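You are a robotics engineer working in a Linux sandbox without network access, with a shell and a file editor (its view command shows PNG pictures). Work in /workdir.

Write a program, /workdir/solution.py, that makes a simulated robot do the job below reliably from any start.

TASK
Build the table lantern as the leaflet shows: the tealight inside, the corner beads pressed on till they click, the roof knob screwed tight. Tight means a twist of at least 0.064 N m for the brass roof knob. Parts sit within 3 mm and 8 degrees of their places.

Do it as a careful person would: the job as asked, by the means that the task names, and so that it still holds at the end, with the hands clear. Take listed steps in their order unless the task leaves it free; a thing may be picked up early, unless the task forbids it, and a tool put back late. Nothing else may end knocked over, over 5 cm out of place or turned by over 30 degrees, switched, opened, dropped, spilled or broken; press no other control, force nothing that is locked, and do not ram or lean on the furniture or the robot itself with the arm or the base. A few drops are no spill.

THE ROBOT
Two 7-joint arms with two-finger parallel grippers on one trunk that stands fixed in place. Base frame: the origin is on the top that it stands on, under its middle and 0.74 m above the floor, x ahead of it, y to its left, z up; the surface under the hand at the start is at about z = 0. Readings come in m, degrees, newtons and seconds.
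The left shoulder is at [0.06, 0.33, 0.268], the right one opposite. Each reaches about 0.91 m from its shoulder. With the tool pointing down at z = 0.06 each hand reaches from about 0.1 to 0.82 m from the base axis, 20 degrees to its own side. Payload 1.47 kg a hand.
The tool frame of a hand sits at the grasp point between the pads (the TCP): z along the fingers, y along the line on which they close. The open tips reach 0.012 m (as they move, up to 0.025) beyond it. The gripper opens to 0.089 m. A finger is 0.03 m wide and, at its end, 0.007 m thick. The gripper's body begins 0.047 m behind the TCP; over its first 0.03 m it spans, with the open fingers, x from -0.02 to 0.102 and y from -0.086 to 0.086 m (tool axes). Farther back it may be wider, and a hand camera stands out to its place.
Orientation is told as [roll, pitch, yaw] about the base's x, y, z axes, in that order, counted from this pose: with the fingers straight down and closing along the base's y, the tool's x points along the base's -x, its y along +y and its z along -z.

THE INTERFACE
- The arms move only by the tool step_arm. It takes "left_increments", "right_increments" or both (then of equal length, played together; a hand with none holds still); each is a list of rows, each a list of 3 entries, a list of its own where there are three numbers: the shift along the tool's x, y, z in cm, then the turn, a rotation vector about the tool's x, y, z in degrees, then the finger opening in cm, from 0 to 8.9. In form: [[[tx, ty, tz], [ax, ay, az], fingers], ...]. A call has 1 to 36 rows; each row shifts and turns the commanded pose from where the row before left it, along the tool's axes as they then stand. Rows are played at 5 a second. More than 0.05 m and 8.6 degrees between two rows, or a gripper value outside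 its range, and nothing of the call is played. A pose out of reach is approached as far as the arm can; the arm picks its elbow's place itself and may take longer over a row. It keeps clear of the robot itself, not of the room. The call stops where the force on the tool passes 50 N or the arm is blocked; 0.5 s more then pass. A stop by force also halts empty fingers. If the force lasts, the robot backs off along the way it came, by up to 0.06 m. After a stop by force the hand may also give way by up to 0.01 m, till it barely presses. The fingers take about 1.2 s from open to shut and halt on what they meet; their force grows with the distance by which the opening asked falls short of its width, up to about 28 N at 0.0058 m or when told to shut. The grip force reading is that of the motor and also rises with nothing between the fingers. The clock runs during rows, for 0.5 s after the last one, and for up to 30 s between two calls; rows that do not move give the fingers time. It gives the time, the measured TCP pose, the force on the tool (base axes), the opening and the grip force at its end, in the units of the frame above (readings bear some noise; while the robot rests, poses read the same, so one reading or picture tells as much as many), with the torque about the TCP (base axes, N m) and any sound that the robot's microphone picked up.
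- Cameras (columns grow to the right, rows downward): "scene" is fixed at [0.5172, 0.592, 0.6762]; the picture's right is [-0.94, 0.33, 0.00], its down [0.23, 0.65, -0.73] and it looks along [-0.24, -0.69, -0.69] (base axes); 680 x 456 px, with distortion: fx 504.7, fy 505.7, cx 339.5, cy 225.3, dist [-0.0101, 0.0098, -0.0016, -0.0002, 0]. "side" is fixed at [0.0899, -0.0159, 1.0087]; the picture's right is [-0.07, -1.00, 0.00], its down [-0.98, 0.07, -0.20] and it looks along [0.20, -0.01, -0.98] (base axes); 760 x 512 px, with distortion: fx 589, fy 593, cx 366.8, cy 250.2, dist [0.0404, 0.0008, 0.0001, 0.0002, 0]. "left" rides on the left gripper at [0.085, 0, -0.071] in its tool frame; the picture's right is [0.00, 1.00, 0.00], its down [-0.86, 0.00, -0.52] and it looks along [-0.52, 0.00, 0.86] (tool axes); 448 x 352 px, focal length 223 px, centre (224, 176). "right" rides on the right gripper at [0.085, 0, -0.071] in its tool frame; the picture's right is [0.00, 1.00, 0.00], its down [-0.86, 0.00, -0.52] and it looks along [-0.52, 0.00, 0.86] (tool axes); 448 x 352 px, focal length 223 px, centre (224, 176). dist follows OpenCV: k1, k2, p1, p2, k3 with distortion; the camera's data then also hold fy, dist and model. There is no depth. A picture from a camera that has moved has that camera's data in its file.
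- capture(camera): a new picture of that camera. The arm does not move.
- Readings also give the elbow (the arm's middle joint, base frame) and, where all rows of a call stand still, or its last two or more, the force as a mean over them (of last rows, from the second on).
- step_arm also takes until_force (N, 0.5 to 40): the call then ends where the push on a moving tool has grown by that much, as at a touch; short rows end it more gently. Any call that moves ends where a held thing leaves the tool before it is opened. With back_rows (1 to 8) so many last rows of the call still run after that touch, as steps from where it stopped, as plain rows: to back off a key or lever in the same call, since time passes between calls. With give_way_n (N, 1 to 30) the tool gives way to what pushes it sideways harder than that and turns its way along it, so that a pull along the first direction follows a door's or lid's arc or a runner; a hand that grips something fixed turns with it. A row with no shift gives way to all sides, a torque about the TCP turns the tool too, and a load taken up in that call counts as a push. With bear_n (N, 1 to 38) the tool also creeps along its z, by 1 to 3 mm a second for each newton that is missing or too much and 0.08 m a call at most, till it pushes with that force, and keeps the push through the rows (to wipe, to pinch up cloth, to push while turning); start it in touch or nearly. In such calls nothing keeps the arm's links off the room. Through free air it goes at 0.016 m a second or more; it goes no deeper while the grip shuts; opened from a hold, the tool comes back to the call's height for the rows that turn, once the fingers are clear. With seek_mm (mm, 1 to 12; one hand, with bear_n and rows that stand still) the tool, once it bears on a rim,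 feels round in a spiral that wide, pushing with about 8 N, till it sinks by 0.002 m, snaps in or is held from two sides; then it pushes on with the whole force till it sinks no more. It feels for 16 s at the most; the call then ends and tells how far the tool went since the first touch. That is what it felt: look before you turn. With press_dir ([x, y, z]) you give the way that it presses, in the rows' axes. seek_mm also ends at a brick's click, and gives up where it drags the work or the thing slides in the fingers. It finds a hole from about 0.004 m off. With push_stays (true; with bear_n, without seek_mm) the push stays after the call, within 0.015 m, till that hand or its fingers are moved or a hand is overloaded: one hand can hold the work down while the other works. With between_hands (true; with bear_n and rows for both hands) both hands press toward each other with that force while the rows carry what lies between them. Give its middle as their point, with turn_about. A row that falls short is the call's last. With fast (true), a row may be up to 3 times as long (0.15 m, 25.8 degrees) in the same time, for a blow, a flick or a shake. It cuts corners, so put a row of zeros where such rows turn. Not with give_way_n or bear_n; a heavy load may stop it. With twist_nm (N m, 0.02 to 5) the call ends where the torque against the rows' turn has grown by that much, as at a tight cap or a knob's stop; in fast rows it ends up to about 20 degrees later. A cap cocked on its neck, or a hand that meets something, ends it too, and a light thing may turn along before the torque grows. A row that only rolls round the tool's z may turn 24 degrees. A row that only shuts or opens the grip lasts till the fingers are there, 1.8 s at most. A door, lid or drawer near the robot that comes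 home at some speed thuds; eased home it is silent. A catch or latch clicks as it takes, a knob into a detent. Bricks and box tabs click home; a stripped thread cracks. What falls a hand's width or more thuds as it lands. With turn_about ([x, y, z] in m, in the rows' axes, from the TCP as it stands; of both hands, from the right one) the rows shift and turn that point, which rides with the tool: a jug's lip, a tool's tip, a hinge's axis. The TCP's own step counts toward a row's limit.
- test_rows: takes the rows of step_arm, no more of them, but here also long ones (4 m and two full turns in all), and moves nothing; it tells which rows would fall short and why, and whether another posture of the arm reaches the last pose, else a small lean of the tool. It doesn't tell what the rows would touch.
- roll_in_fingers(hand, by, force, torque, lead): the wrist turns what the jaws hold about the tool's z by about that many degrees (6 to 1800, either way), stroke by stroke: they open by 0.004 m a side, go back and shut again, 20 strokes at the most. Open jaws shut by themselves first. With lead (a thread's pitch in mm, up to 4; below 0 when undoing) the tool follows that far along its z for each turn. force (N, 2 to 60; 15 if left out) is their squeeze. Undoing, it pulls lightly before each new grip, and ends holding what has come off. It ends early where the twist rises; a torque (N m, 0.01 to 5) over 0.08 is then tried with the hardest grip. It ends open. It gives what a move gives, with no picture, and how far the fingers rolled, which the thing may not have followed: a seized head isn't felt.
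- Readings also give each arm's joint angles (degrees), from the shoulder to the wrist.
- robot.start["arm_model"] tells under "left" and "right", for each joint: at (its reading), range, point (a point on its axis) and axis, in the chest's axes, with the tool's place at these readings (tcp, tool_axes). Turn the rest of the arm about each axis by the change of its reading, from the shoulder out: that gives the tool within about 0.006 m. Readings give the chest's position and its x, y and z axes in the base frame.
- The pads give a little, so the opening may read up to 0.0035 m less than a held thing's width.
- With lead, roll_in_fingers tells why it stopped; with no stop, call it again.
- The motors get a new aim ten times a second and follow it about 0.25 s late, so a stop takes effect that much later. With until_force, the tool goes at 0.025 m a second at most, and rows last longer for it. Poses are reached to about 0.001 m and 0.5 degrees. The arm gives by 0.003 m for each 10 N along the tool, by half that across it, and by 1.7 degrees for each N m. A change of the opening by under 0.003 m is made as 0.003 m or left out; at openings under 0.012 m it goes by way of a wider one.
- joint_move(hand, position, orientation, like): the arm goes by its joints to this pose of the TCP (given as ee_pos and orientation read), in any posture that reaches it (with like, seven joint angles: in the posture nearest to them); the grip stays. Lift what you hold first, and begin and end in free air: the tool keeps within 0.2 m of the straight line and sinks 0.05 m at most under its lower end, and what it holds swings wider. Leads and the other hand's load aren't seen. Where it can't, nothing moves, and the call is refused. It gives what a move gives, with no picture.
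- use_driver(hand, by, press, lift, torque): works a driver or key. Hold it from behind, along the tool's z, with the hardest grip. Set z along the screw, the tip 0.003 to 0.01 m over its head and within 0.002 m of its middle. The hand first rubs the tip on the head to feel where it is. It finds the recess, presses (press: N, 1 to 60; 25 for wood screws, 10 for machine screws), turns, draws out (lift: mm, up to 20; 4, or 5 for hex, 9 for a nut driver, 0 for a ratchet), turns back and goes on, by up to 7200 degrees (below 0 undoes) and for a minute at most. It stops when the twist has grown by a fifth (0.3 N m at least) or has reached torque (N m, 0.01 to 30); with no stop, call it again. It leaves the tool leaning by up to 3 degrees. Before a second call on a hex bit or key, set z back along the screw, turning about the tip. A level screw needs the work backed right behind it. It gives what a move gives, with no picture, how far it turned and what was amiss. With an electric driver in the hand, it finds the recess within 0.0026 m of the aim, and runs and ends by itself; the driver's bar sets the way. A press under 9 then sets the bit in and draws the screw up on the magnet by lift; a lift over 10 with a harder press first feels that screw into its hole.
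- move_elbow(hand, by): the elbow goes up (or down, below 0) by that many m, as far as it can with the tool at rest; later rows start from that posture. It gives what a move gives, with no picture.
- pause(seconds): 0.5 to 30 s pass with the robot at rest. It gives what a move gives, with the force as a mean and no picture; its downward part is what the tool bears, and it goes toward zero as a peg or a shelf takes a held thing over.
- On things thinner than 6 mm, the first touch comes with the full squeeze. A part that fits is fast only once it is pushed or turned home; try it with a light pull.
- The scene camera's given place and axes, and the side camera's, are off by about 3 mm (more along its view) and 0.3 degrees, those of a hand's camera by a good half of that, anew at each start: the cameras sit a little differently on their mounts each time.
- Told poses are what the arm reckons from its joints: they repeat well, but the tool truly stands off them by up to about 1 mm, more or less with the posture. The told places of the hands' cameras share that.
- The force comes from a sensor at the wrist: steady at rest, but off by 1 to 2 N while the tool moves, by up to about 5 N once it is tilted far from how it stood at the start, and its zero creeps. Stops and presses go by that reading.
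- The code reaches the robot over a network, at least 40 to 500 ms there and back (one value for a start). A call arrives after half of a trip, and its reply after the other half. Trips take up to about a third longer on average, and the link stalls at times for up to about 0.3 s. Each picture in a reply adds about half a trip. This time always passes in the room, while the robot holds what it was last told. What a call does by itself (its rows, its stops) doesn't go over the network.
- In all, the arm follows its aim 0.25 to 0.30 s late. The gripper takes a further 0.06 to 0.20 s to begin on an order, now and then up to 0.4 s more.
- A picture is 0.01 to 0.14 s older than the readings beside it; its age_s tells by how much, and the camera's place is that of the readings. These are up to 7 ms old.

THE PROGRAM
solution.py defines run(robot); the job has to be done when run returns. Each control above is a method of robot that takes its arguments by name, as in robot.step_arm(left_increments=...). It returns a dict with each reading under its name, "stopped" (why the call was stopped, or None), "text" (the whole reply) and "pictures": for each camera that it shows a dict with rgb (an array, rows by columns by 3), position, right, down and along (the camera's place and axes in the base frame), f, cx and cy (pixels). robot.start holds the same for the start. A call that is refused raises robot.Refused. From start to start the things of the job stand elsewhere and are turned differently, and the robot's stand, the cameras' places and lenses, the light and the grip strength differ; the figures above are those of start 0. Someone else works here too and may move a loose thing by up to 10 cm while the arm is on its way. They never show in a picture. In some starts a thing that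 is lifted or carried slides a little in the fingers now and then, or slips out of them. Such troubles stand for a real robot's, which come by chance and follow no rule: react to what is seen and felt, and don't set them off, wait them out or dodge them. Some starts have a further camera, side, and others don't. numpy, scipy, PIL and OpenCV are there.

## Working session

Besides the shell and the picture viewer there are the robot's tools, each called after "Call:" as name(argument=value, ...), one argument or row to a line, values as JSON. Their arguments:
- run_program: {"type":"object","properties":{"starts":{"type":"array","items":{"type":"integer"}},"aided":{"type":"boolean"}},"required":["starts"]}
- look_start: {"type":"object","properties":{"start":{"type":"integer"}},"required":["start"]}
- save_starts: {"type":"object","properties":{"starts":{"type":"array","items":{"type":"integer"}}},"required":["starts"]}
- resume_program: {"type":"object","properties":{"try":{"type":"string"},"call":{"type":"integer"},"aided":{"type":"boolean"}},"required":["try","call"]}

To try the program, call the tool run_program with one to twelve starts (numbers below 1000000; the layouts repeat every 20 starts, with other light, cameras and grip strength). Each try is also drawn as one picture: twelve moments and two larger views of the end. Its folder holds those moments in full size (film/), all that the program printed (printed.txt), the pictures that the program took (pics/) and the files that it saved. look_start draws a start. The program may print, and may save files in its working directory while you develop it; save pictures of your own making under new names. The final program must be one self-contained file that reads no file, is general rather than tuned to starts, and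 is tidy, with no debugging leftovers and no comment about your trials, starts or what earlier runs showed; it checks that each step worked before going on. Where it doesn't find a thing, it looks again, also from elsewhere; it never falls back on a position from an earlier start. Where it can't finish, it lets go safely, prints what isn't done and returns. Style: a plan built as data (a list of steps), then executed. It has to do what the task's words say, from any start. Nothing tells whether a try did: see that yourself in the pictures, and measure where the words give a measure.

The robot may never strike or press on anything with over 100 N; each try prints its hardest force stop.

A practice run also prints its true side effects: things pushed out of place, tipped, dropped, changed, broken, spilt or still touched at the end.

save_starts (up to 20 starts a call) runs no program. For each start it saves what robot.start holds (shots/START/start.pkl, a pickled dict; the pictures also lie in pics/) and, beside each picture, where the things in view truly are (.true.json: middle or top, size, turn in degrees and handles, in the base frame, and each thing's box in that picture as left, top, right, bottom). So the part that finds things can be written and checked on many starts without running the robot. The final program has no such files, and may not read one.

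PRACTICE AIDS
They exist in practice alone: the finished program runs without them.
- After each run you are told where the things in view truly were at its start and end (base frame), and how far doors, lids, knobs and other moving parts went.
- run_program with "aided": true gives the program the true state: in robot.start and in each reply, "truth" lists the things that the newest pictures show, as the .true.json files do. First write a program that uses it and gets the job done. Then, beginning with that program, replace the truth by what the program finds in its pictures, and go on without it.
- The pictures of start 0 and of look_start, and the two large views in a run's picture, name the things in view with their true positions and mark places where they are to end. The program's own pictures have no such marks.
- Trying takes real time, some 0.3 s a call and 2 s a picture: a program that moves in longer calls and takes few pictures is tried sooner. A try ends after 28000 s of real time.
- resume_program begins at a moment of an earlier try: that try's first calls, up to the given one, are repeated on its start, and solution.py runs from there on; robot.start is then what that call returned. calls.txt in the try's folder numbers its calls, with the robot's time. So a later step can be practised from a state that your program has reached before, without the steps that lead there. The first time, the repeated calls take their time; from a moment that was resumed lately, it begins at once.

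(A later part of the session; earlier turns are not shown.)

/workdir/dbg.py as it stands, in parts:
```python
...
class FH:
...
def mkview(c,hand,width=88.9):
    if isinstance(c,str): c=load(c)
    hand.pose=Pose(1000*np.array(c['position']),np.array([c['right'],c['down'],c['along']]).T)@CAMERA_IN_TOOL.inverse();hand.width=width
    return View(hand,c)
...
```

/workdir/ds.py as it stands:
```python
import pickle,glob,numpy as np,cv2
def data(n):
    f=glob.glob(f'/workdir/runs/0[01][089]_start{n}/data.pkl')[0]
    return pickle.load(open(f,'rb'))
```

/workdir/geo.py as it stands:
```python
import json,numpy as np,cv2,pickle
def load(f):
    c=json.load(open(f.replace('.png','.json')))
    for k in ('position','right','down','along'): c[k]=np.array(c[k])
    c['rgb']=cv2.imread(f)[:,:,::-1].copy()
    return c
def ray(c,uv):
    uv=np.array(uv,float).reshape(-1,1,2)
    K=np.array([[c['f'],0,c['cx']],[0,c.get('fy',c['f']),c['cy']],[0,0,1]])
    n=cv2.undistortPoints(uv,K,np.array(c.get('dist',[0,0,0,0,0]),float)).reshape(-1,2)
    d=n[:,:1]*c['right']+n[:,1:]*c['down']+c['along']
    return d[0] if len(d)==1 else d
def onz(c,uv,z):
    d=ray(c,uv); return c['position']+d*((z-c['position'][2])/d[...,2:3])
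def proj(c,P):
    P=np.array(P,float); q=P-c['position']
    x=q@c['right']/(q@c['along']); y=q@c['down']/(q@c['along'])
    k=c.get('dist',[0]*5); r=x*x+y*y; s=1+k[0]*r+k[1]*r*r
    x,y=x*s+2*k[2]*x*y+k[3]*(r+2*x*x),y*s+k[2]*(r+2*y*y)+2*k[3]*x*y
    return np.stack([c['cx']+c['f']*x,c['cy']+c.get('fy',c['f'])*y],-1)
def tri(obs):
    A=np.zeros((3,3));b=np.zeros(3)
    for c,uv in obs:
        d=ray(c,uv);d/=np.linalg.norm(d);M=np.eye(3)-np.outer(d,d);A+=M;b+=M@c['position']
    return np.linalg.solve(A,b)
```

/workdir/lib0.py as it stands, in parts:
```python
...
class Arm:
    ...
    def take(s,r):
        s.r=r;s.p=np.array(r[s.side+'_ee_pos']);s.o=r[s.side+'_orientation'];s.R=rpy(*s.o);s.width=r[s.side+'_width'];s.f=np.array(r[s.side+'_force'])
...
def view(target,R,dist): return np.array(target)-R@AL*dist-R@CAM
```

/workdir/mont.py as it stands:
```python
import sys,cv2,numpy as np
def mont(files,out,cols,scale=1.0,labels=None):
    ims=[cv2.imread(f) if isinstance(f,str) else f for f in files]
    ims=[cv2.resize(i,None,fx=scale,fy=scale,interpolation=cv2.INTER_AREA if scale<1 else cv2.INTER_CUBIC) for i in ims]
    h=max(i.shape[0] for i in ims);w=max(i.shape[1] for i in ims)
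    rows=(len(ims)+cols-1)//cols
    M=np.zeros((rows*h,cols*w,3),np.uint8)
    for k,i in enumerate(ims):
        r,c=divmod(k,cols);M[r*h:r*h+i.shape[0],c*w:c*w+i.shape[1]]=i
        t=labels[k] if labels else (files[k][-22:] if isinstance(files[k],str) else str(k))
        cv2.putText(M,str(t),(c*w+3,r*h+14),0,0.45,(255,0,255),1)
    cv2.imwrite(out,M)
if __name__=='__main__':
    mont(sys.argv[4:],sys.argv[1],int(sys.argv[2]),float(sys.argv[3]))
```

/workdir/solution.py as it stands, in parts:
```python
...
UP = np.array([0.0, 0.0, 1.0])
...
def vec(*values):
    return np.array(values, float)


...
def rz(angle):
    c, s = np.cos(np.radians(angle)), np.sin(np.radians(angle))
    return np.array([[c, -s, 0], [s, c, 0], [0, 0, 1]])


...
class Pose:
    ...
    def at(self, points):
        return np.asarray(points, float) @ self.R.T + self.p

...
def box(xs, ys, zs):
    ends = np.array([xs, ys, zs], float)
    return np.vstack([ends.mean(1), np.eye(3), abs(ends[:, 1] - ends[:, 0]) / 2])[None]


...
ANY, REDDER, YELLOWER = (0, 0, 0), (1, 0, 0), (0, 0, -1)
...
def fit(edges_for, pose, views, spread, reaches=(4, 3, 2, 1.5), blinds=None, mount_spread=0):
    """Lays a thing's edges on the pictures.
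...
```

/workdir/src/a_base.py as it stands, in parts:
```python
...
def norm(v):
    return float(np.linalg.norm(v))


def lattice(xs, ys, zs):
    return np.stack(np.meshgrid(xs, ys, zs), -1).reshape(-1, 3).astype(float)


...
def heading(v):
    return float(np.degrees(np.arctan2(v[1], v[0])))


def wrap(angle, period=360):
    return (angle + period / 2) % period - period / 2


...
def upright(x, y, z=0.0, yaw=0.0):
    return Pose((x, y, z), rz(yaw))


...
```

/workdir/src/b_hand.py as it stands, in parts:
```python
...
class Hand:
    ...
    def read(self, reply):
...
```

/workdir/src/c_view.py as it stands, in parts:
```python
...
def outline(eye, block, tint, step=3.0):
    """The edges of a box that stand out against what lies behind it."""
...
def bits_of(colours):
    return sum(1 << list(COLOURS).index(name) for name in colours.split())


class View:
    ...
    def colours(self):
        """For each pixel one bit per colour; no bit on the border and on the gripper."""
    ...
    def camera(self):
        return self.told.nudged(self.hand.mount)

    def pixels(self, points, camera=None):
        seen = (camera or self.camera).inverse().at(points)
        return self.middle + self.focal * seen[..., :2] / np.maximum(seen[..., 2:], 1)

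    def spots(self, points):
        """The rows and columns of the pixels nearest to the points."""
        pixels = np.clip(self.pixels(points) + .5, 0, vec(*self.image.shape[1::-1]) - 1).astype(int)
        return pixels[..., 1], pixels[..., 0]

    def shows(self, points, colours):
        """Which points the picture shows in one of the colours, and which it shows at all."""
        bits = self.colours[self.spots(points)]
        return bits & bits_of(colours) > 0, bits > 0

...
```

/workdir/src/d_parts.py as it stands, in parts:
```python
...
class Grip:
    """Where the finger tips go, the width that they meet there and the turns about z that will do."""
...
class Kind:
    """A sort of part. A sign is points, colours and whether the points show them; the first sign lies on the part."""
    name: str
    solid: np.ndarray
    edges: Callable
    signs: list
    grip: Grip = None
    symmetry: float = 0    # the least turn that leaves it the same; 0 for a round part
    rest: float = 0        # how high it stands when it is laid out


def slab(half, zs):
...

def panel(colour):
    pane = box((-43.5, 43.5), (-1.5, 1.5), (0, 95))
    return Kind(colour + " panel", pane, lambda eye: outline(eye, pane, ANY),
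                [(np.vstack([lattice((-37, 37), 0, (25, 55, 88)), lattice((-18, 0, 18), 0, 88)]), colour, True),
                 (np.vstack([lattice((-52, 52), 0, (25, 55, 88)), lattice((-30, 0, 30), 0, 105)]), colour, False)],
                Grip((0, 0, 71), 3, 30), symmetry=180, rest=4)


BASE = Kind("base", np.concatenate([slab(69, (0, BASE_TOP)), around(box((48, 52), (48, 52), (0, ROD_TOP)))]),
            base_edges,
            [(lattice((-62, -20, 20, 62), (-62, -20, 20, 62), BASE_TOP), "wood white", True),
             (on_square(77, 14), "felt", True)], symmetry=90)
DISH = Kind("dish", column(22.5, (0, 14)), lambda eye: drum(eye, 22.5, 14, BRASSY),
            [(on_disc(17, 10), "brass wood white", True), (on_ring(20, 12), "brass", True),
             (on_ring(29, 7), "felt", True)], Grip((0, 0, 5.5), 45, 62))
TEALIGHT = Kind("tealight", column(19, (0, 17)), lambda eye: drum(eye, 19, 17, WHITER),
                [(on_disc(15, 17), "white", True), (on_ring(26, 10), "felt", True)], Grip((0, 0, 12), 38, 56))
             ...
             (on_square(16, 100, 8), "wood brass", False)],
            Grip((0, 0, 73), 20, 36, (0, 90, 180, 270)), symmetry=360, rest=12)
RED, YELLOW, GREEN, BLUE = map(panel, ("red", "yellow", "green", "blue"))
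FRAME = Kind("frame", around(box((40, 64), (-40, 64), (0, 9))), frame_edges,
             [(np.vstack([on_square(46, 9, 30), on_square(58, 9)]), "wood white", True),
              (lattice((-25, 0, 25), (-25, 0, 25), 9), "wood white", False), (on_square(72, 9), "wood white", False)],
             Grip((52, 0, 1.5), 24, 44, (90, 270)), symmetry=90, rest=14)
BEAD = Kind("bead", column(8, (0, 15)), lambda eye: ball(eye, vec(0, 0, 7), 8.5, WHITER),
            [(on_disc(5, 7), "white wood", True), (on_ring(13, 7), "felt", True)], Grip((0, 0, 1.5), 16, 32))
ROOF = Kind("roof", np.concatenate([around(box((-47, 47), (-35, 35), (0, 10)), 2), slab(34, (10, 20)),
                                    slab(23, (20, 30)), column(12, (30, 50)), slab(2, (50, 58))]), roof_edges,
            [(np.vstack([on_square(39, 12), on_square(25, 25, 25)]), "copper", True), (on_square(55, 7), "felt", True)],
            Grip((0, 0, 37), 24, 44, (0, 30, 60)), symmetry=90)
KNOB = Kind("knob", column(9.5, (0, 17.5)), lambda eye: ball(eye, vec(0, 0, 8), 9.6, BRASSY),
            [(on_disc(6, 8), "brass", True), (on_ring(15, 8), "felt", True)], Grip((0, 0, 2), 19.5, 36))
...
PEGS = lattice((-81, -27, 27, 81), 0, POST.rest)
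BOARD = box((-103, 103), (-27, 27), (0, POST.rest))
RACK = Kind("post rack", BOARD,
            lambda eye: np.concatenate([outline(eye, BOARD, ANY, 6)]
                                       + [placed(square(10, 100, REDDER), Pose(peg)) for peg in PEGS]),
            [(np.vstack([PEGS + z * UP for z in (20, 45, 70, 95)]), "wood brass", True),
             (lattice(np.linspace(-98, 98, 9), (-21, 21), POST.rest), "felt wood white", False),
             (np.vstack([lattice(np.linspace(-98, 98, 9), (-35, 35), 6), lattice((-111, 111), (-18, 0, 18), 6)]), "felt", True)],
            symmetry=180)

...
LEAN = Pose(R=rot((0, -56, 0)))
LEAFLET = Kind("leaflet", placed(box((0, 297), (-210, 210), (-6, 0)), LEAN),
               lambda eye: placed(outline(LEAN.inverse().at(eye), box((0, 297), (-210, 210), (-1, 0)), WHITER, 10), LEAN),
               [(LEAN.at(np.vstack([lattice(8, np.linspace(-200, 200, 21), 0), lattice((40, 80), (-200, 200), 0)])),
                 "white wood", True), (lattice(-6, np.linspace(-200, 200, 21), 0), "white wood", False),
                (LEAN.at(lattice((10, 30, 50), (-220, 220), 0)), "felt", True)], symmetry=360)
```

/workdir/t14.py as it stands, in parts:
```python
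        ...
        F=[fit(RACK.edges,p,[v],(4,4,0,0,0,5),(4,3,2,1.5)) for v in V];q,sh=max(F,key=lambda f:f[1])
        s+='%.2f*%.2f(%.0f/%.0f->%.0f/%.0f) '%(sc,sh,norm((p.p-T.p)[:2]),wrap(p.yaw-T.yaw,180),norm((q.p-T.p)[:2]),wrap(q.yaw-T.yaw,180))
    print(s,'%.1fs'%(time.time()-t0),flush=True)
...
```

View /workdir/v/a.png

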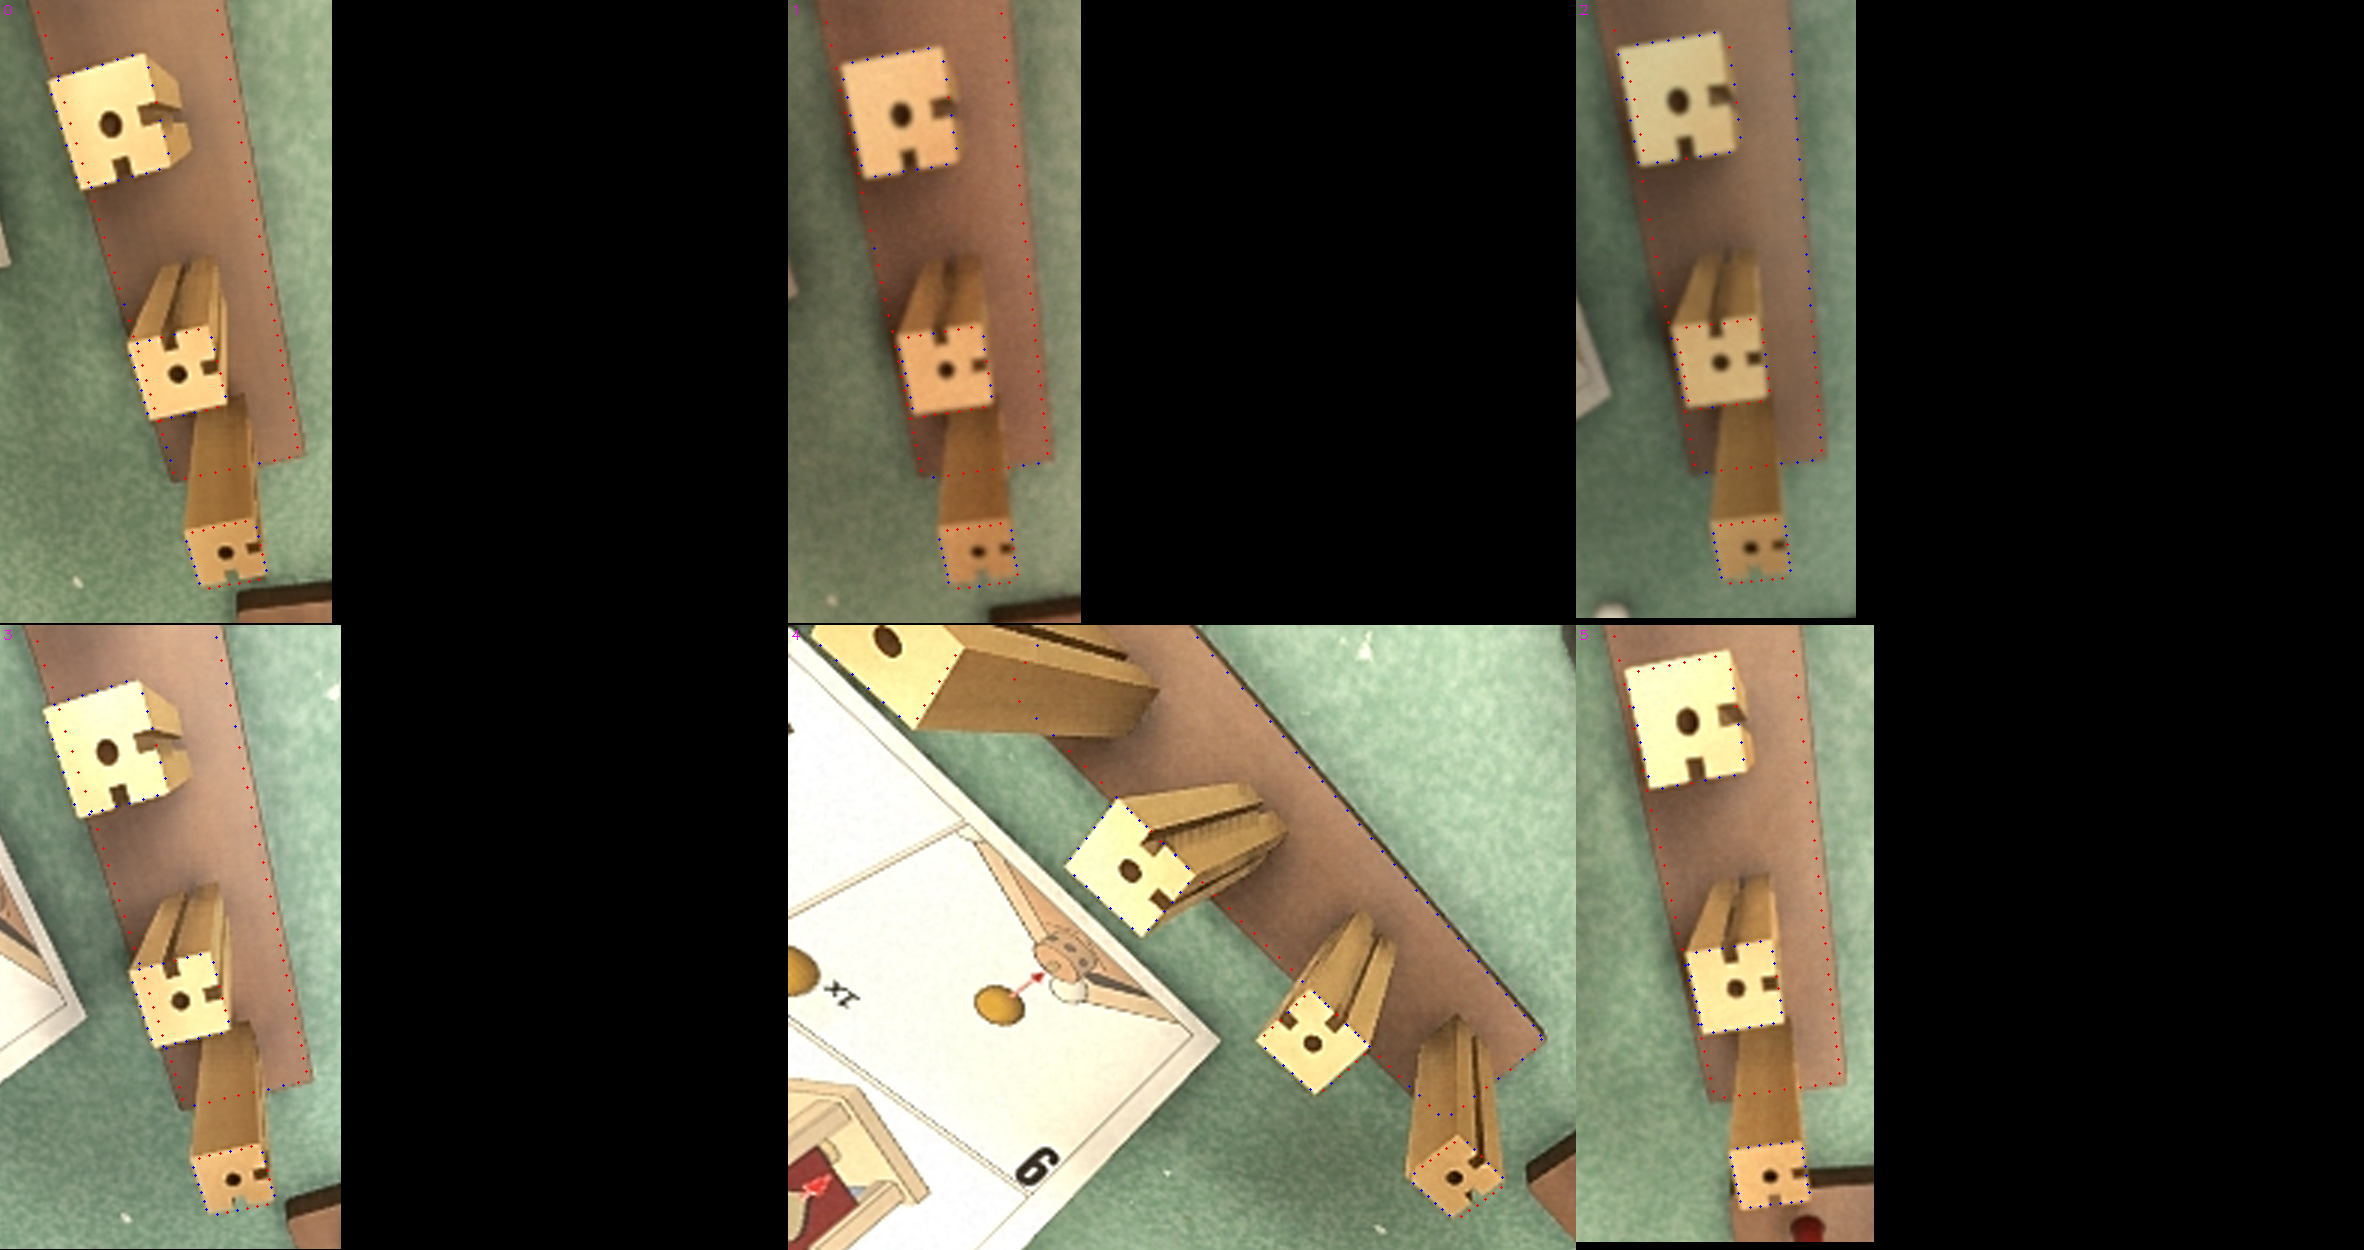

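```bash
cd /workdir; cat > src/e_find.py <<'E'


# ---------------------------------------------------------------- finding by colour

CELL, RIM = 3.0, 80
GRID = lattice(np.arange(-60 - RIM * CELL, 720 + RIM * CELL, CELL),
               np.arange(-700 - RIM * CELL, 460 + RIM * CELL, CELL), 0)
GRID = GRID.reshape(-1, len(set(GRID[:, 0])), 3)
PLACES = GRID[RIM:-RIM, RIM:-RIM]


def shares(layers, points):
    """For each place on the table, the share of the points that fall on set cells of their layers."""
    rows, columns = PLACES.shape[:2]
    total = np.zeros((rows, columns), np.uint8)
    for (x, y), layer in zip(np.rint(points[:, :2] / CELL).astype(int) + RIM, layers):
        total += layer[y:y + rows, x:x + columns]
    return total.astype(np.float32) / len(points)


def likeness(kind, views):
    """For each place the turn at which the pictures show the kind's signs best, and how well.

    Felt that any picture shows through the part speaks against it.
    """
    @functools.cache
    def seen(view, z):
        return view.colours[view.spots(GRID + (z + kind.rest) * UP)]

    @functools.cache
    def layer(view, z, colours, wanted):
        return np.uint8((seen(view, z) > 0) & ((seen(view, z) & bits_of(colours) > 0) == wanted))

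    def share(view, yaw, points, colours, wanted=True):
        return shares([layer(view, round(z), colours, wanted) for z in points[:, 2]], points @ rz(yaw).T)

    body, results = kind.signs[0][0], []
    for yaw in kind.turns:
        scores = [np.prod([share(view, yaw, *sign) / np.maximum(share(view, yaw, sign[0], "any"), .8)
                           for sign in kind.signs], 0) for view in views]
        sightings = sum(share(view, yaw, body, "any") for view in views)
        see_through = np.max([share(view, yaw, body, "felt") for view in views], 0)
        results.append((np.max(scores, 0) + sum(scores) / np.maximum(sightings, 1)) / 2 * (1 - see_through))
    return np.take(kind.turns, np.argmax(results, 0)), np.max(results, 0)


def candidates(kind, views, most):
    """The poses at which the pictures show the kind's colours best, each with its likeness."""
    yaws, scores = (a.ravel() for a in likeness(kind, views))
    places = PLACES.reshape(-1, 3) + kind.rest * UP
    for _ in range(most):
        best = scores.argmax()
        if scores[best] < .2:
            return
        distance = np.linalg.norm(places - places[best], axis=1)
        weight = np.maximum(scores - .85 * scores[best], 0) * (distance < 10)
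        yield upright(*(weight @ places / weight.sum()), yaws[best]), scores[best]
        scores[distance < 22] = 0
E
python - <<'E'
s=open('/workdir/src/d_parts.py').read()
s=s.replace('''    rest: float = 0        # how high it stands when it is laid out
''','''    rest: float = 0        # how high it stands when it is laid out
    turns: range = range(1)    # the turns at which it is looked for
''')
s=s.replace("symmetry=180, rest=4)","symmetry=180, rest=4, turns=range(0, 180, 6))")
s=s.replace('"felt", True)], symmetry=90)','"felt", True)], symmetry=90, turns=range(0, 90, 5))')
s=s.replace("symmetry=360, rest=12)","symmetry=360, rest=12, turns=range(0, 90, 15))")
s=s.replace("symmetry=90, rest=14)","symmetry=90, rest=14, turns=range(0, 90, 5))")
s=s.replace("(0, 30, 60)), symmetry=90)","(0, 30, 60)), symmetry=90, turns=range(0, 90, 6))")
s=s.replace("            symmetry=180)","            symmetry=180, turns=range(0, 180, 4))")
s=s.replace('"felt", True)], symmetry=360)','"felt", True)], symmetry=360, turns=range(-12, 13, 2))')
s=s.replace("box((-103, 103), (-27, 27)","box((-104, 104), (-28.5, 28.5)")
open('/workdir/src/d_parts.py','w').write(s)
E
cat > t13.py <<'E'
exec(open('dbg.py').read())
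from ds import data
import sys
KINDS=[BASE,FRAME,ROOF,DISH,TEALIGHT,KNOB,BEAD,RACK,RED,YELLOW,GREEN,BLUE,LEAFLET]
names=sys.argv[1].split(',')
for n in eval(sys.argv[2]) if len(sys.argv)>2 else range(20,40):
    o,t=data(n);H={'left':FH(),'right':FH()};V=[mkview(c,H[s]) for tag,s,c in o if tag=='survey']
    P=np.array([x['centre'] for x in t if 'post' in x['name']]);P=P[np.argsort(P[:,1])];t=t+[dict(name='rack',centre=P.mean(0),yaw=heading(P[-1]-P[0]))]
    s=f'{n} ';t0=time.time()
    for kind in KINDS:
        nm=kind.name.split()[0].replace('post','rack')
        if nm not in names: continue
        c={'bead':5}.get(nm,1)
        T=[x for x in t if nm in x['name'].split() and (nm!='tealight' or x['name']=='tealight')]
        s+=f'{nm[:3].upper()} '
        for p,sc in candidates(kind,V,c+1):
            F=[fit(kind.edges,p,[v],(4,4,0,0,0,5 if kind.symmetry else 0),(4,3,2,1.5)) for v in V];q,sh=max(F,key=lambda f:f[1])
            s+='%.2f*%.2f'%(sc,sh)
            if T:
                x=min(T,key=lambda x:norm(vec(*x['centre'][:2])*1000-p.p[:2]));s+='(%.0f%s) '%(norm(vec(*x['centre'][:2])*1000-p.p[:2]),'/%.0f'%wrap(p.yaw-x['yaw'],kind.symmetry) if kind.symmetry else '')
            else: s+='(%.0f,%.0f,%.0f) '%(*p.p[:2],p.yaw)
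    print(s,'%.0fs'%(time.time()-t0),flush=True)
E
export OMP_NUM_THREADS=1; (python t13.py base,frame,roof,rack,leaflet > /tmp/o1 2>&1 &  python t13.py red,yellow,green,blue,dish > /tmp/o2 2>&1; wait); cat /tmp/o1 /tmp/o2
```

```text
20 BAS 0.95*0.95(1/1) 0.60*0.32(192/1) FRA 0.99*1.00(2/-1) 0.39*0.36(97/-6) ROO 0.99*0.99(6/0) 0.39*0.31(29/12) RAC 0.53*0.85(6/1) 0.25*0.48(23/-3) LEA 0.56*1.00(549,-9,0) 0.39*0.27(486,289,0)  8s
21 BAS 0.98*0.94(2/0) 0.62*0.29(205/15) FRA 1.00*0.98(2/-2) 0.33*0.44(22/-2) ROO 0.98*1.00(2/-3) 0.42*0.14(24/-33) RAC 0.48*0.81(6/2) 0.23*0.24(303/2) LEA 0.83*1.00(537,-9,2) 0.39*0.34(480,280,0)  5s
22 BAS 0.93*0.94(2/1) 0.64*0.36(248/26) FRA 1.00*1.00(2/2) 0.28*0.11(23/22) ROO 0.92*0.99(1/2) 0.47*0.35(24/-4) RAC 0.49*0.80(1/2) 0.24*0.18(319/6) LEA 0.79*1.00(546,16,4) 0.40*0.73(546,-11,2)  5s
23 BAS 0.97*0.95(3/1) 0.71*0.31(216/26) FRA 0.99*1.00(2/-2) 0.31*0.20(375/28) ROO 0.94*1.00(6/1) 0.38*0.24(30/25) RAC 0.52*0.75(4/4) 0.28*0.55(47/0) LEA 0.40*0.97(536,-59,0) 0.32*0.38(487,206,0)  4s
24 BAS 0.83*1.00(1/0) 0.62*0.60(254/-20) FRA 0.93*1.00(3/-2) 0.31*0.48(501/8) ROO 0.89*0.99(2/1) 0.42*0.28(26/-17) RAC 0.59*0.84(4/-0) 0.26*0.43(607/16) LEA 0.60*0.86(543,-275,-2) 0.38*0.59(543,380,2)  3s
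25 BAS 0.95*0.98(1/-3) 0.61*0.41(221/2) FRA 1.00*1.00(2/-3) 0.33*0.38(100/7) ROO 0.96*1.00(1/-0) 0.44*0.22(26/-36) RAC 0.52*0.89(4/2) 0.25*0.33(277/-2) LEA 0.54*1.00(550,-74,0) 0.38*0.71(552,-55,-2)  3s
26 BAS 0.98*0.96(1/0) 0.65*0.39(244/-30) FRA 1.00*1.00(1/3) 0.26*0.16(21/23) ROO 0.96*1.00(5/-4) 0.46*0.24(28/-40) RAC 0.50*0.85(4/3) 0.28*0.54(22/3) LEA 0.73*1.00(547,30,0) 0.43*0.31(486,299,0)  4s
27 BAS 0.99*0.94(4/2) 0.63*0.27(177/7) FRA 1.00*0.98(2/1) 0.35*0.19(104/-19) ROO 0.97*1.00(4/0) 0.49*0.19(24/-42) RAC 0.52*0.85(7/0) 0.24*0.60(54/4) LEA 0.77*1.00(547,29,2) 0.43*0.72(548,1,2)  5s
28 BAS 0.94*0.97(3/-1) 0.57*0.34(219/4) FRA 0.94*1.00(3/-1) 0.29*0.17(445/-31) ROO 0.93*1.00(6/-1) 0.43*0.34(28/-37) RAC 0.59*0.82(2/-0) 0.25*0.74(52/4) LEA 0.56*1.00(551,-241,4) 0.39*0.66(552,-272,2)  6s
29 BAS 0.94*0.96(4/-5) 0.60*0.60(201/40) FRA 0.98*1.00(2/5) 0.29*0.20(311/-30) ROO 0.81*0.98(6/4) 0.38*0.26(32/-20) RAC 0.58*0.82(5/-0) 0.32*0.39(45/-8) LEA 0.69*1.00(504,-20,-2) 0.36*0.74(506,-49,0)  3s
30 BAS 0.97*0.99(4/-1) 0.62*0.38(251/29) FRA 1.00*1.00(5/-1) 0.28*0.22(260/-31) ROO 0.97*1.00(2/0) 0.43*0.14(24/42) RAC 0.53*0.58(6/-1) 0.28*0.49(59/7) LEA 0.61*1.00(546,5,0) 0.45*0.25(490,313,0)  4s
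31 BAS 0.94*0.94(0/-1) 0.62*0.39(197/39) FRA 1.00*1.00(4/1) 0.30*0.54(16/1) ROO 0.98*0.98(1/-2) 0.44*0.31(23/-14) RAC 0.48*0.87(9/1) 0.29*0.56(19/1) LEA 0.72*1.00(542,10,2) 0.44*0.72(545,-14,4)  4s
32 BAS 0.99*0.96(1/-1) 0.57*0.39(195/-31) FRA 1.00*1.00(0/0) 0.34*0.10(829/5) ROO 0.83*1.00(3/2) 0.40*0.14(28/-40) RAC 0.78*0.89(11/-0) 0.69*0.61(13/-0) LEA 0.83*1.00(452,-1,0) 0.34*0.52(451,26,-2)  3s
33 BAS 0.97*0.97(2/3) 0.71*0.37(228/-12) FRA 0.96*1.00(2/-1) 0.28*0.20(345/14) ROO 0.91*1.00(0/-1) 0.43*0.21(24/41) RAC 0.63*0.86(9/1) 0.45*0.44(19/1) LEA 0.63*0.94(494,-59,2) 0.38*0.76(493,-29,2)  4s
34 BAS 0.95*0.98(3/1) 0.60*0.39(243/-9) FRA 1.00*1.00(4/-1) 0.30*0.18(23/24) ROO 0.95*0.99(3/3) 0.47*0.24(25/39) RAC 0.47*0.73(4/2) 0.26*0.55(52/2) LEA 0.43*0.81(550,71,0) 0.32*0.29(516,60,10)  3s
35 BAS 0.95*0.96(2/0) 0.56*0.40(192/5) FRA 0.93*1.00(2/0) 0.31*0.16(101/15) ROO 0.99*0.98(2/0) 0.41*0.32(25/0) RAC 0.51*0.89(2/3) 0.27*0.63(55/7) LEA 0.79*1.00(536,24,2) 0.39*0.63(536,-5,2)  3s
36 BAS 0.89*1.00(1/2) 0.61*0.35(674/2) FRA 0.85*1.00(2/-2) 0.32*0.37(549/-2) ROO 1.01*0.99(3/5) 0.59*0.38(24/5) RAC 0.56*0.85(3/0) 0.32*0.56(54/4) LEA 0.53*0.84(556,-337,-2) 0.37*0.65(546,452,2)  3s
37 BAS 0.98*0.98(4/-1) 0.57*0.31(212/4) FRA 1.00*1.00(2/1) 0.29*0.27(241/-9) ROO 0.95*0.99(3/1) 0.46*0.24(23/-29) RAC 0.46*0.86(6/2) 0.24*0.41(27/2) LEA 0.73*1.00(546,19,2) 0.43*0.69(547,-9,2)  3s
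38 BAS 0.95*0.98(1/-3) 0.66*0.25(191/7) FRA 1.00*1.00(2/-2) 0.28*0.52(25/-12) ROO 0.98*1.00(1/1) 0.46*0.38(23/7) RAC 0.59*0.84(14/-2) 0.48*0.63(8/2) LEA 0.64*0.96(547,39,-2) 0.42*0.21(484,393,0)  3s
39 BAS 0.95*0.96(4/-1) 0.70*0.30(247/-36) FRA 1.00*1.00(4/4) 0.27*0.30(255/29) ROO 1.00*0.99(3/-1) 0.46*0.10(26/29) RAC 0.48*0.87(2/3) 0.27*0.54(24/3) LEA 0.76*1.00(540,20,2) 0.43*0.67(541,-11,2)  4s
20 DIS 0.75*0.97(5) 0.21*0.35(533) RED 0.92*0.75(3/0) 0.56*0.60(546/-90) YEL 0.91*0.94(4/0) 0.59*0.27(602/78) GRE 0.99*0.67(4/0) 0.59*0.50(694/-6) BLU 0.76*0.63(4/0) 0.38*0.34(51/-6)  6s
21 DIS 0.67*0.97(2) 0.25*0.17(485) RED 0.99*0.59(3/0) 0.58*0.52(547/48) YEL 0.97*1.00(1/0) 0.67*0.18(543/-54) GRE 0.99*0.91(3/0) 0.53*0.51(694/6) BLU 0.88*0.62(1/0) 0.38*0.34(22/-12)  6s
22 DIS 0.89*0.85(3) 0.27*0.33(500) RED 0.99*0.68(0/0) 0.56*0.46(536/-60) YEL 0.90*0.95(2/0) 0.49*0.51(450/84) GRE 0.99*0.59(1/0) 0.56*0.61(695/-6) BLU 0.85*0.58(3/0) 0.42*0.41(57/-6)  3s
23 DIS 0.55*0.80(4) 0.31*0.28(242) RED 0.97*0.50(7/0) 0.53*0.57(607/54) YEL 0.81*0.73(3/0) 0.45*0.48(37/12) GRE 0.90*0.48(6/0) 0.54*0.61(765/-6) BLU 0.73*0.62(7/0) 0.39*0.39(19/-12)  4s
24 DIS 0.63*0.90(3) 0.23*0.47(975) RED 0.91*0.53(2/-2) 0.56*0.36(491/82) YEL 0.76*0.70(5/-2) 0.50*0.40(281/-62) GRE 0.76*0.51(3/4) 0.64*0.43(670/4) BLU 0.80*0.70(2/-2) 0.44*0.45(27/10)  3s
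25 DIS 0.47*1.00(1) 0.31*0.33(238) RED 0.94*0.48(3/2) 0.56*0.46(558/-70) YEL 0.83*0.64(3/-4) 0.56*0.50(442/74) GRE 0.90*0.45(3/2) 0.59*0.57(717/-10) BLU 0.64*0.58(1/2) 0.35*0.54(24/-4)  3s
26 DIS 0.64*1.00(4) 0.26*0.33(135) RED 0.95*0.60(3/0) 0.61*0.48(549/-84) YEL 0.92*1.00(3/0) 0.55*0.57(26/6) GRE 1.00*1.00(4/0) 0.55*0.42(690/6) BLU 0.79*0.58(2/0) 0.38*0.39(55/-6)  4s
27 DIS 0.78*0.93(3) 0.25*0.35(101) RED 0.99*0.67(0/0) 0.56*0.49(574/-54) YEL 0.92*0.81(4/0) 0.74*0.08(488/6) GRE 0.99*0.90(3/0) 0.59*0.55(695/-6) BLU 0.84*0.55(2/0) 0.39*0.33(58/-6)  3s
28 DIS 0.50*0.72(7) 0.23*0.30(223) RED 0.94*0.78(5/0) 0.56*0.45(575/-54) YEL 0.88*0.68(5/0) 0.48*0.52(26/6) GRE 0.96*0.62(7/0) 0.52*0.49(728/-6) BLU 0.71*0.55(5/0) 0.42*0.45(26/0)  3s
29 DIS 0.60*0.90(7) 0.25*0.30(574) RED 0.92*0.61(3/1) 0.61*0.45(588/67) YEL 0.71*0.70(12/-5) 0.52*0.57(15/1) GRE 0.93*0.56(3/1) 0.52*0.48(28/7) BLU 0.60*0.54(4/1) 0.37*0.48(56/7)  2s
30 DIS 0.57*0.97(2) 0.33*0.33(110) RED 0.98*0.53(1/-1) 0.56*0.50(549/-67) YEL 0.97*0.72(2/-1) 0.78*0.47(482/-43) GRE 0.94*0.44(1/-1) 0.59*0.45(704/5) BLU 0.83*0.51(2/-1) 0.37*0.34(53/17)  3s
31 DIS 0.82*0.97(2) 0.25*0.30(600) RED 0.99*0.58(4/0) 0.64*0.62(548/-84) YEL 0.99*0.92(3/0) 0.67*0.20(545/-54) GRE 0.95*0.74(3/0) 0.61*0.53(700/-6) BLU 0.83*0.57(3/0) 0.45*0.45(20/-6)  4s
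32 DIS 0.88*0.90(2) 0.33*0.50(328) RED 0.83*0.80(2/-2) 0.60*0.63(608/-8) YEL 0.65*0.87(1/4) 0.49*0.85(33/4) GRE 0.74*0.49(3/-2) 0.49*0.52(730/-8) BLU 0.51*1.00(1/-2) 0.41*0.74(52/-8)  4s
33 DIS 0.82*0.65(2) 0.20*0.30(339) RED 0.96*0.53(1/0) 0.61*0.58(545/6) YEL 0.69*0.64(2/0) 0.48*0.48(29/0) GRE 0.93*0.48(1/0) 0.53*0.47(25/6) BLU 0.83*0.63(2/0) 0.40*0.53(26/0)  4s
34 DIS 0.89*1.00(2) 0.25*0.30(212) RED 0.99*0.63(4/0) 0.64*0.44(564/66) YEL 0.95*0.80(2/0) 0.56*0.60(459/-90) GRE 0.97*0.61(3/0) 0.59*0.56(707/6) BLU 0.88*0.60(3/0) 0.45*0.39(57/-6)  2s
35 DIS 0.38*1.00(2) 0.33*0.30(168) RED 1.00*0.57(1/-1) 0.51*0.41(543/-7) YEL 0.97*0.63(3/-1) 0.53*0.48(30/5) GRE 0.95*0.48(3/-1) 0.51*0.46(669/-7) BLU 0.75*0.55(2/-1) 0.40*0.52(40/11)  3s
36 DIS 0.77*1.00(2) 0.23*0.42(324) RED 0.91*0.57(4/1) 0.56*0.37(647/-89) YEL 0.71*0.70(3/-5) 0.60*0.62(29/-5) GRE 0.89*0.59(3/1) 0.60*0.40(770/-5) BLU 0.77*0.61(4/1) 0.37*0.42(22/13)  4s
37 DIS 0.62*0.93(5) 0.24*0.42(583) RED 0.97*0.52(0/0) 0.64*0.57(555/66) YEL 0.94*0.93(4/0) 0.52*0.59(22/6) GRE 1.00*0.55(4/0) 0.55*0.48(690/6) BLU 0.84*0.55(2/0) 0.42*0.37(22/-6)  3s
38 DIS 0.81*0.95(1) RED 0.97*0.56(3/1) 0.57*0.55(561/43) YEL 0.68*0.56(1/1) 0.49*0.36(472/-89) GRE 0.90*0.54(2/1) 0.59*0.55(708/-11) BLU 0.70*0.57(2/1) 0.39*0.57(61/-5)  3s
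39 DIS 0.74*1.00(2) 0.34*0.30(245) RED 0.97*0.54(0/0) 0.56*0.54(531/-66) YEL 0.97*0.58(6/0) 0.84*0.39(561/-90) GRE 1.00*0.92(4/0) 0.56*0.57(696/6) BLU 0.76*0.56(2/0) 0.35*0.40(58/0)  2s
```

```bash
cd /workdir; python - <<'E'
s=open('/workdir/src/d_parts.py').read()
a=s.index('def panel(');b=s.index('BASE = Kind')
s=s[:a]+'''def panel(colour):
    def border(x, z):
        return np.vstack([lattice((-x, x), 0, np.linspace(20, 85, 6)), lattice(np.linspace(-30, 30, 6), 0, z)])

    def edges(eye):
        every = outline(eye, pane, ANY)
        return every[every[:, 0, 2] > 14]

    pane = box((-43.5, 43.5), (-1.5, 1.5), (0, 95))
    return Kind(colour + " panel", pane, edges, [(border(38, 85), colour, True), (border(52, 105), colour, False)],
                Grip((0, 0, 71), 3, 30), symmetry=180, rest=4, turns=range(0, 180, 6))


'''+s[b:]
open('/workdir/src/d_parts.py','w').write(s)
E
cat > t15.py <<'E'
exec(open('dbg.py').read())
from ds import data
ims=[]
for n in range(20,40):
    o,t=data(n);H={'left':FH(),'right':FH()};V=[mkview(c,H[s]) for tag,s,c in o];S=[v for v,x in zip(V,o) if x[0]=='survey']
    p,sc=next(candidates(LEAFLET,S,1));p,sh=fit(LEAFLET.edges,p,S,(4,4,0,0,0,3),(4,3,2,1.5))
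    a,b=np.meshgrid(np.arange(200,-2,-.8),np.arange(212,-212,-.8),indexing='ij');P=(p@LEAN).at(np.stack([a,b,0*a],-1).reshape(-1,3))
    best=np.full(len(P),9e9);out=np.zeros((len(P),3))
    for v in S:
        ok=v.shows(P,'any')[1];d=np.linalg.norm(P-v.camera.p,axis=1);k=ok&(d<best);best[k]=d[k]
        out[k]=cv2.remap(v.image,v.pixels(P).reshape(*a.shape,2).astype(np.float32),None,cv2.INTER_CUBIC).reshape(-1,3)[k]
    ims.append(np.clip(out.reshape(*a.shape,3)[:,:,::-1],0,255).astype(np.uint8))
mont(ims,'v/a.png',4,1,[str(n) for n in range(20,40)])
E
export OMP_NUM_THREADS=1; (python t13.py red,yellow,green,blue "range(20,40,2)" > /tmp/o2 2>&1 & python t15.py; wait); cat /tmp/o2
```

```text
20 RED 0.91*0.96(3/0) 0.59*0.56(565/54) YEL 0.90*1.00(5/0) 0.44*0.75(29/6) GRE 0.93*0.69(6/0) 0.53*0.60(690/-6) BLU 0.75*0.96(3/0) 0.35*0.36(62/42)  4s
22 RED 1.00*0.70(1/0) 0.52*0.50(567/54) YEL 0.93*1.00(3/0) 0.44*0.56(22/6) GRE 0.95*0.89(2/0) 0.48*0.60(692/6) BLU 0.88*0.92(2/0) 0.38*0.57(60/6)  4s
24 RED 0.91*0.76(3/-2) 0.53*0.56(514/46) YEL 0.67*0.92(6/-2) 0.47*0.63(18/-8) GRE 0.82*0.75(1/4) 0.55*0.50(669/4) BLU 0.79*0.95(3/-2) 0.35*0.64(63/4)  4s
26 RED 0.97*0.85(3/0) 0.57*0.57(553/48) YEL 0.93*1.00(5/0) 0.40*0.56(23/0) GRE 0.96*1.00(5/0) 0.52*0.63(700/-6) BLU 0.85*0.92(2/0) 0.33*0.60(21/-12)  4s
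28 RED 0.95*0.91(6/0) 0.51*0.53(569/60) YEL 0.79*0.83(5/0) 0.43*0.71(26/0) GRE 0.86*0.74(7/0) 0.45*0.64(730/-6) BLU 0.73*0.81(5/0) 0.33*0.51(27/12)  4s
30 RED 0.97*0.78(1/-1) 0.58*0.60(577/53) YEL 0.92*0.83(3/-1) 0.56*0.17(552/-85) GRE 0.91*0.64(1/-1) 0.54*0.61(711/5) BLU 0.87*0.73(2/-1) 0.34*0.57(29/-13)  3s
32 RED 0.81*0.83(2/-2) 0.57*0.73(596/-56) YEL 0.55*0.97(11/4) 0.49*0.70(12/-8) GRE 0.65*0.67(2/-2) 0.40*0.67(729/-2) BLU 0.53*0.89(1/4) 0.43*0.95(55/-8)  3s
34 RED 1.01*0.84(2/0) 0.58*0.73(555/-78) YEL 0.94*0.90(2/0) 0.47*0.46(472/72) GRE 0.95*0.76(1/0) 0.53*0.67(705/-6) BLU 0.89*0.92(2/0) 0.35*0.58(62/-6)  3s
36 RED 0.88*0.79(2/1) 0.55*0.52(620/49) YEL 0.70*0.77(4/1) 0.65*0.64(28/-5) GRE 0.83*0.80(4/1) 0.50*0.42(770/1) BLU 0.70*0.80(2/1) 0.32*0.71(28/7)  3s
38 RED 0.95*0.73(1/1) 0.55*0.57(566/43) YEL 0.59*0.77(1/1) 0.39*0.52(441/73) GRE 0.91*0.71(3/1) 0.47*0.58(699/-11) BLU 0.74*0.76(1/1) 0.33*0.69(31/1)  3s
```

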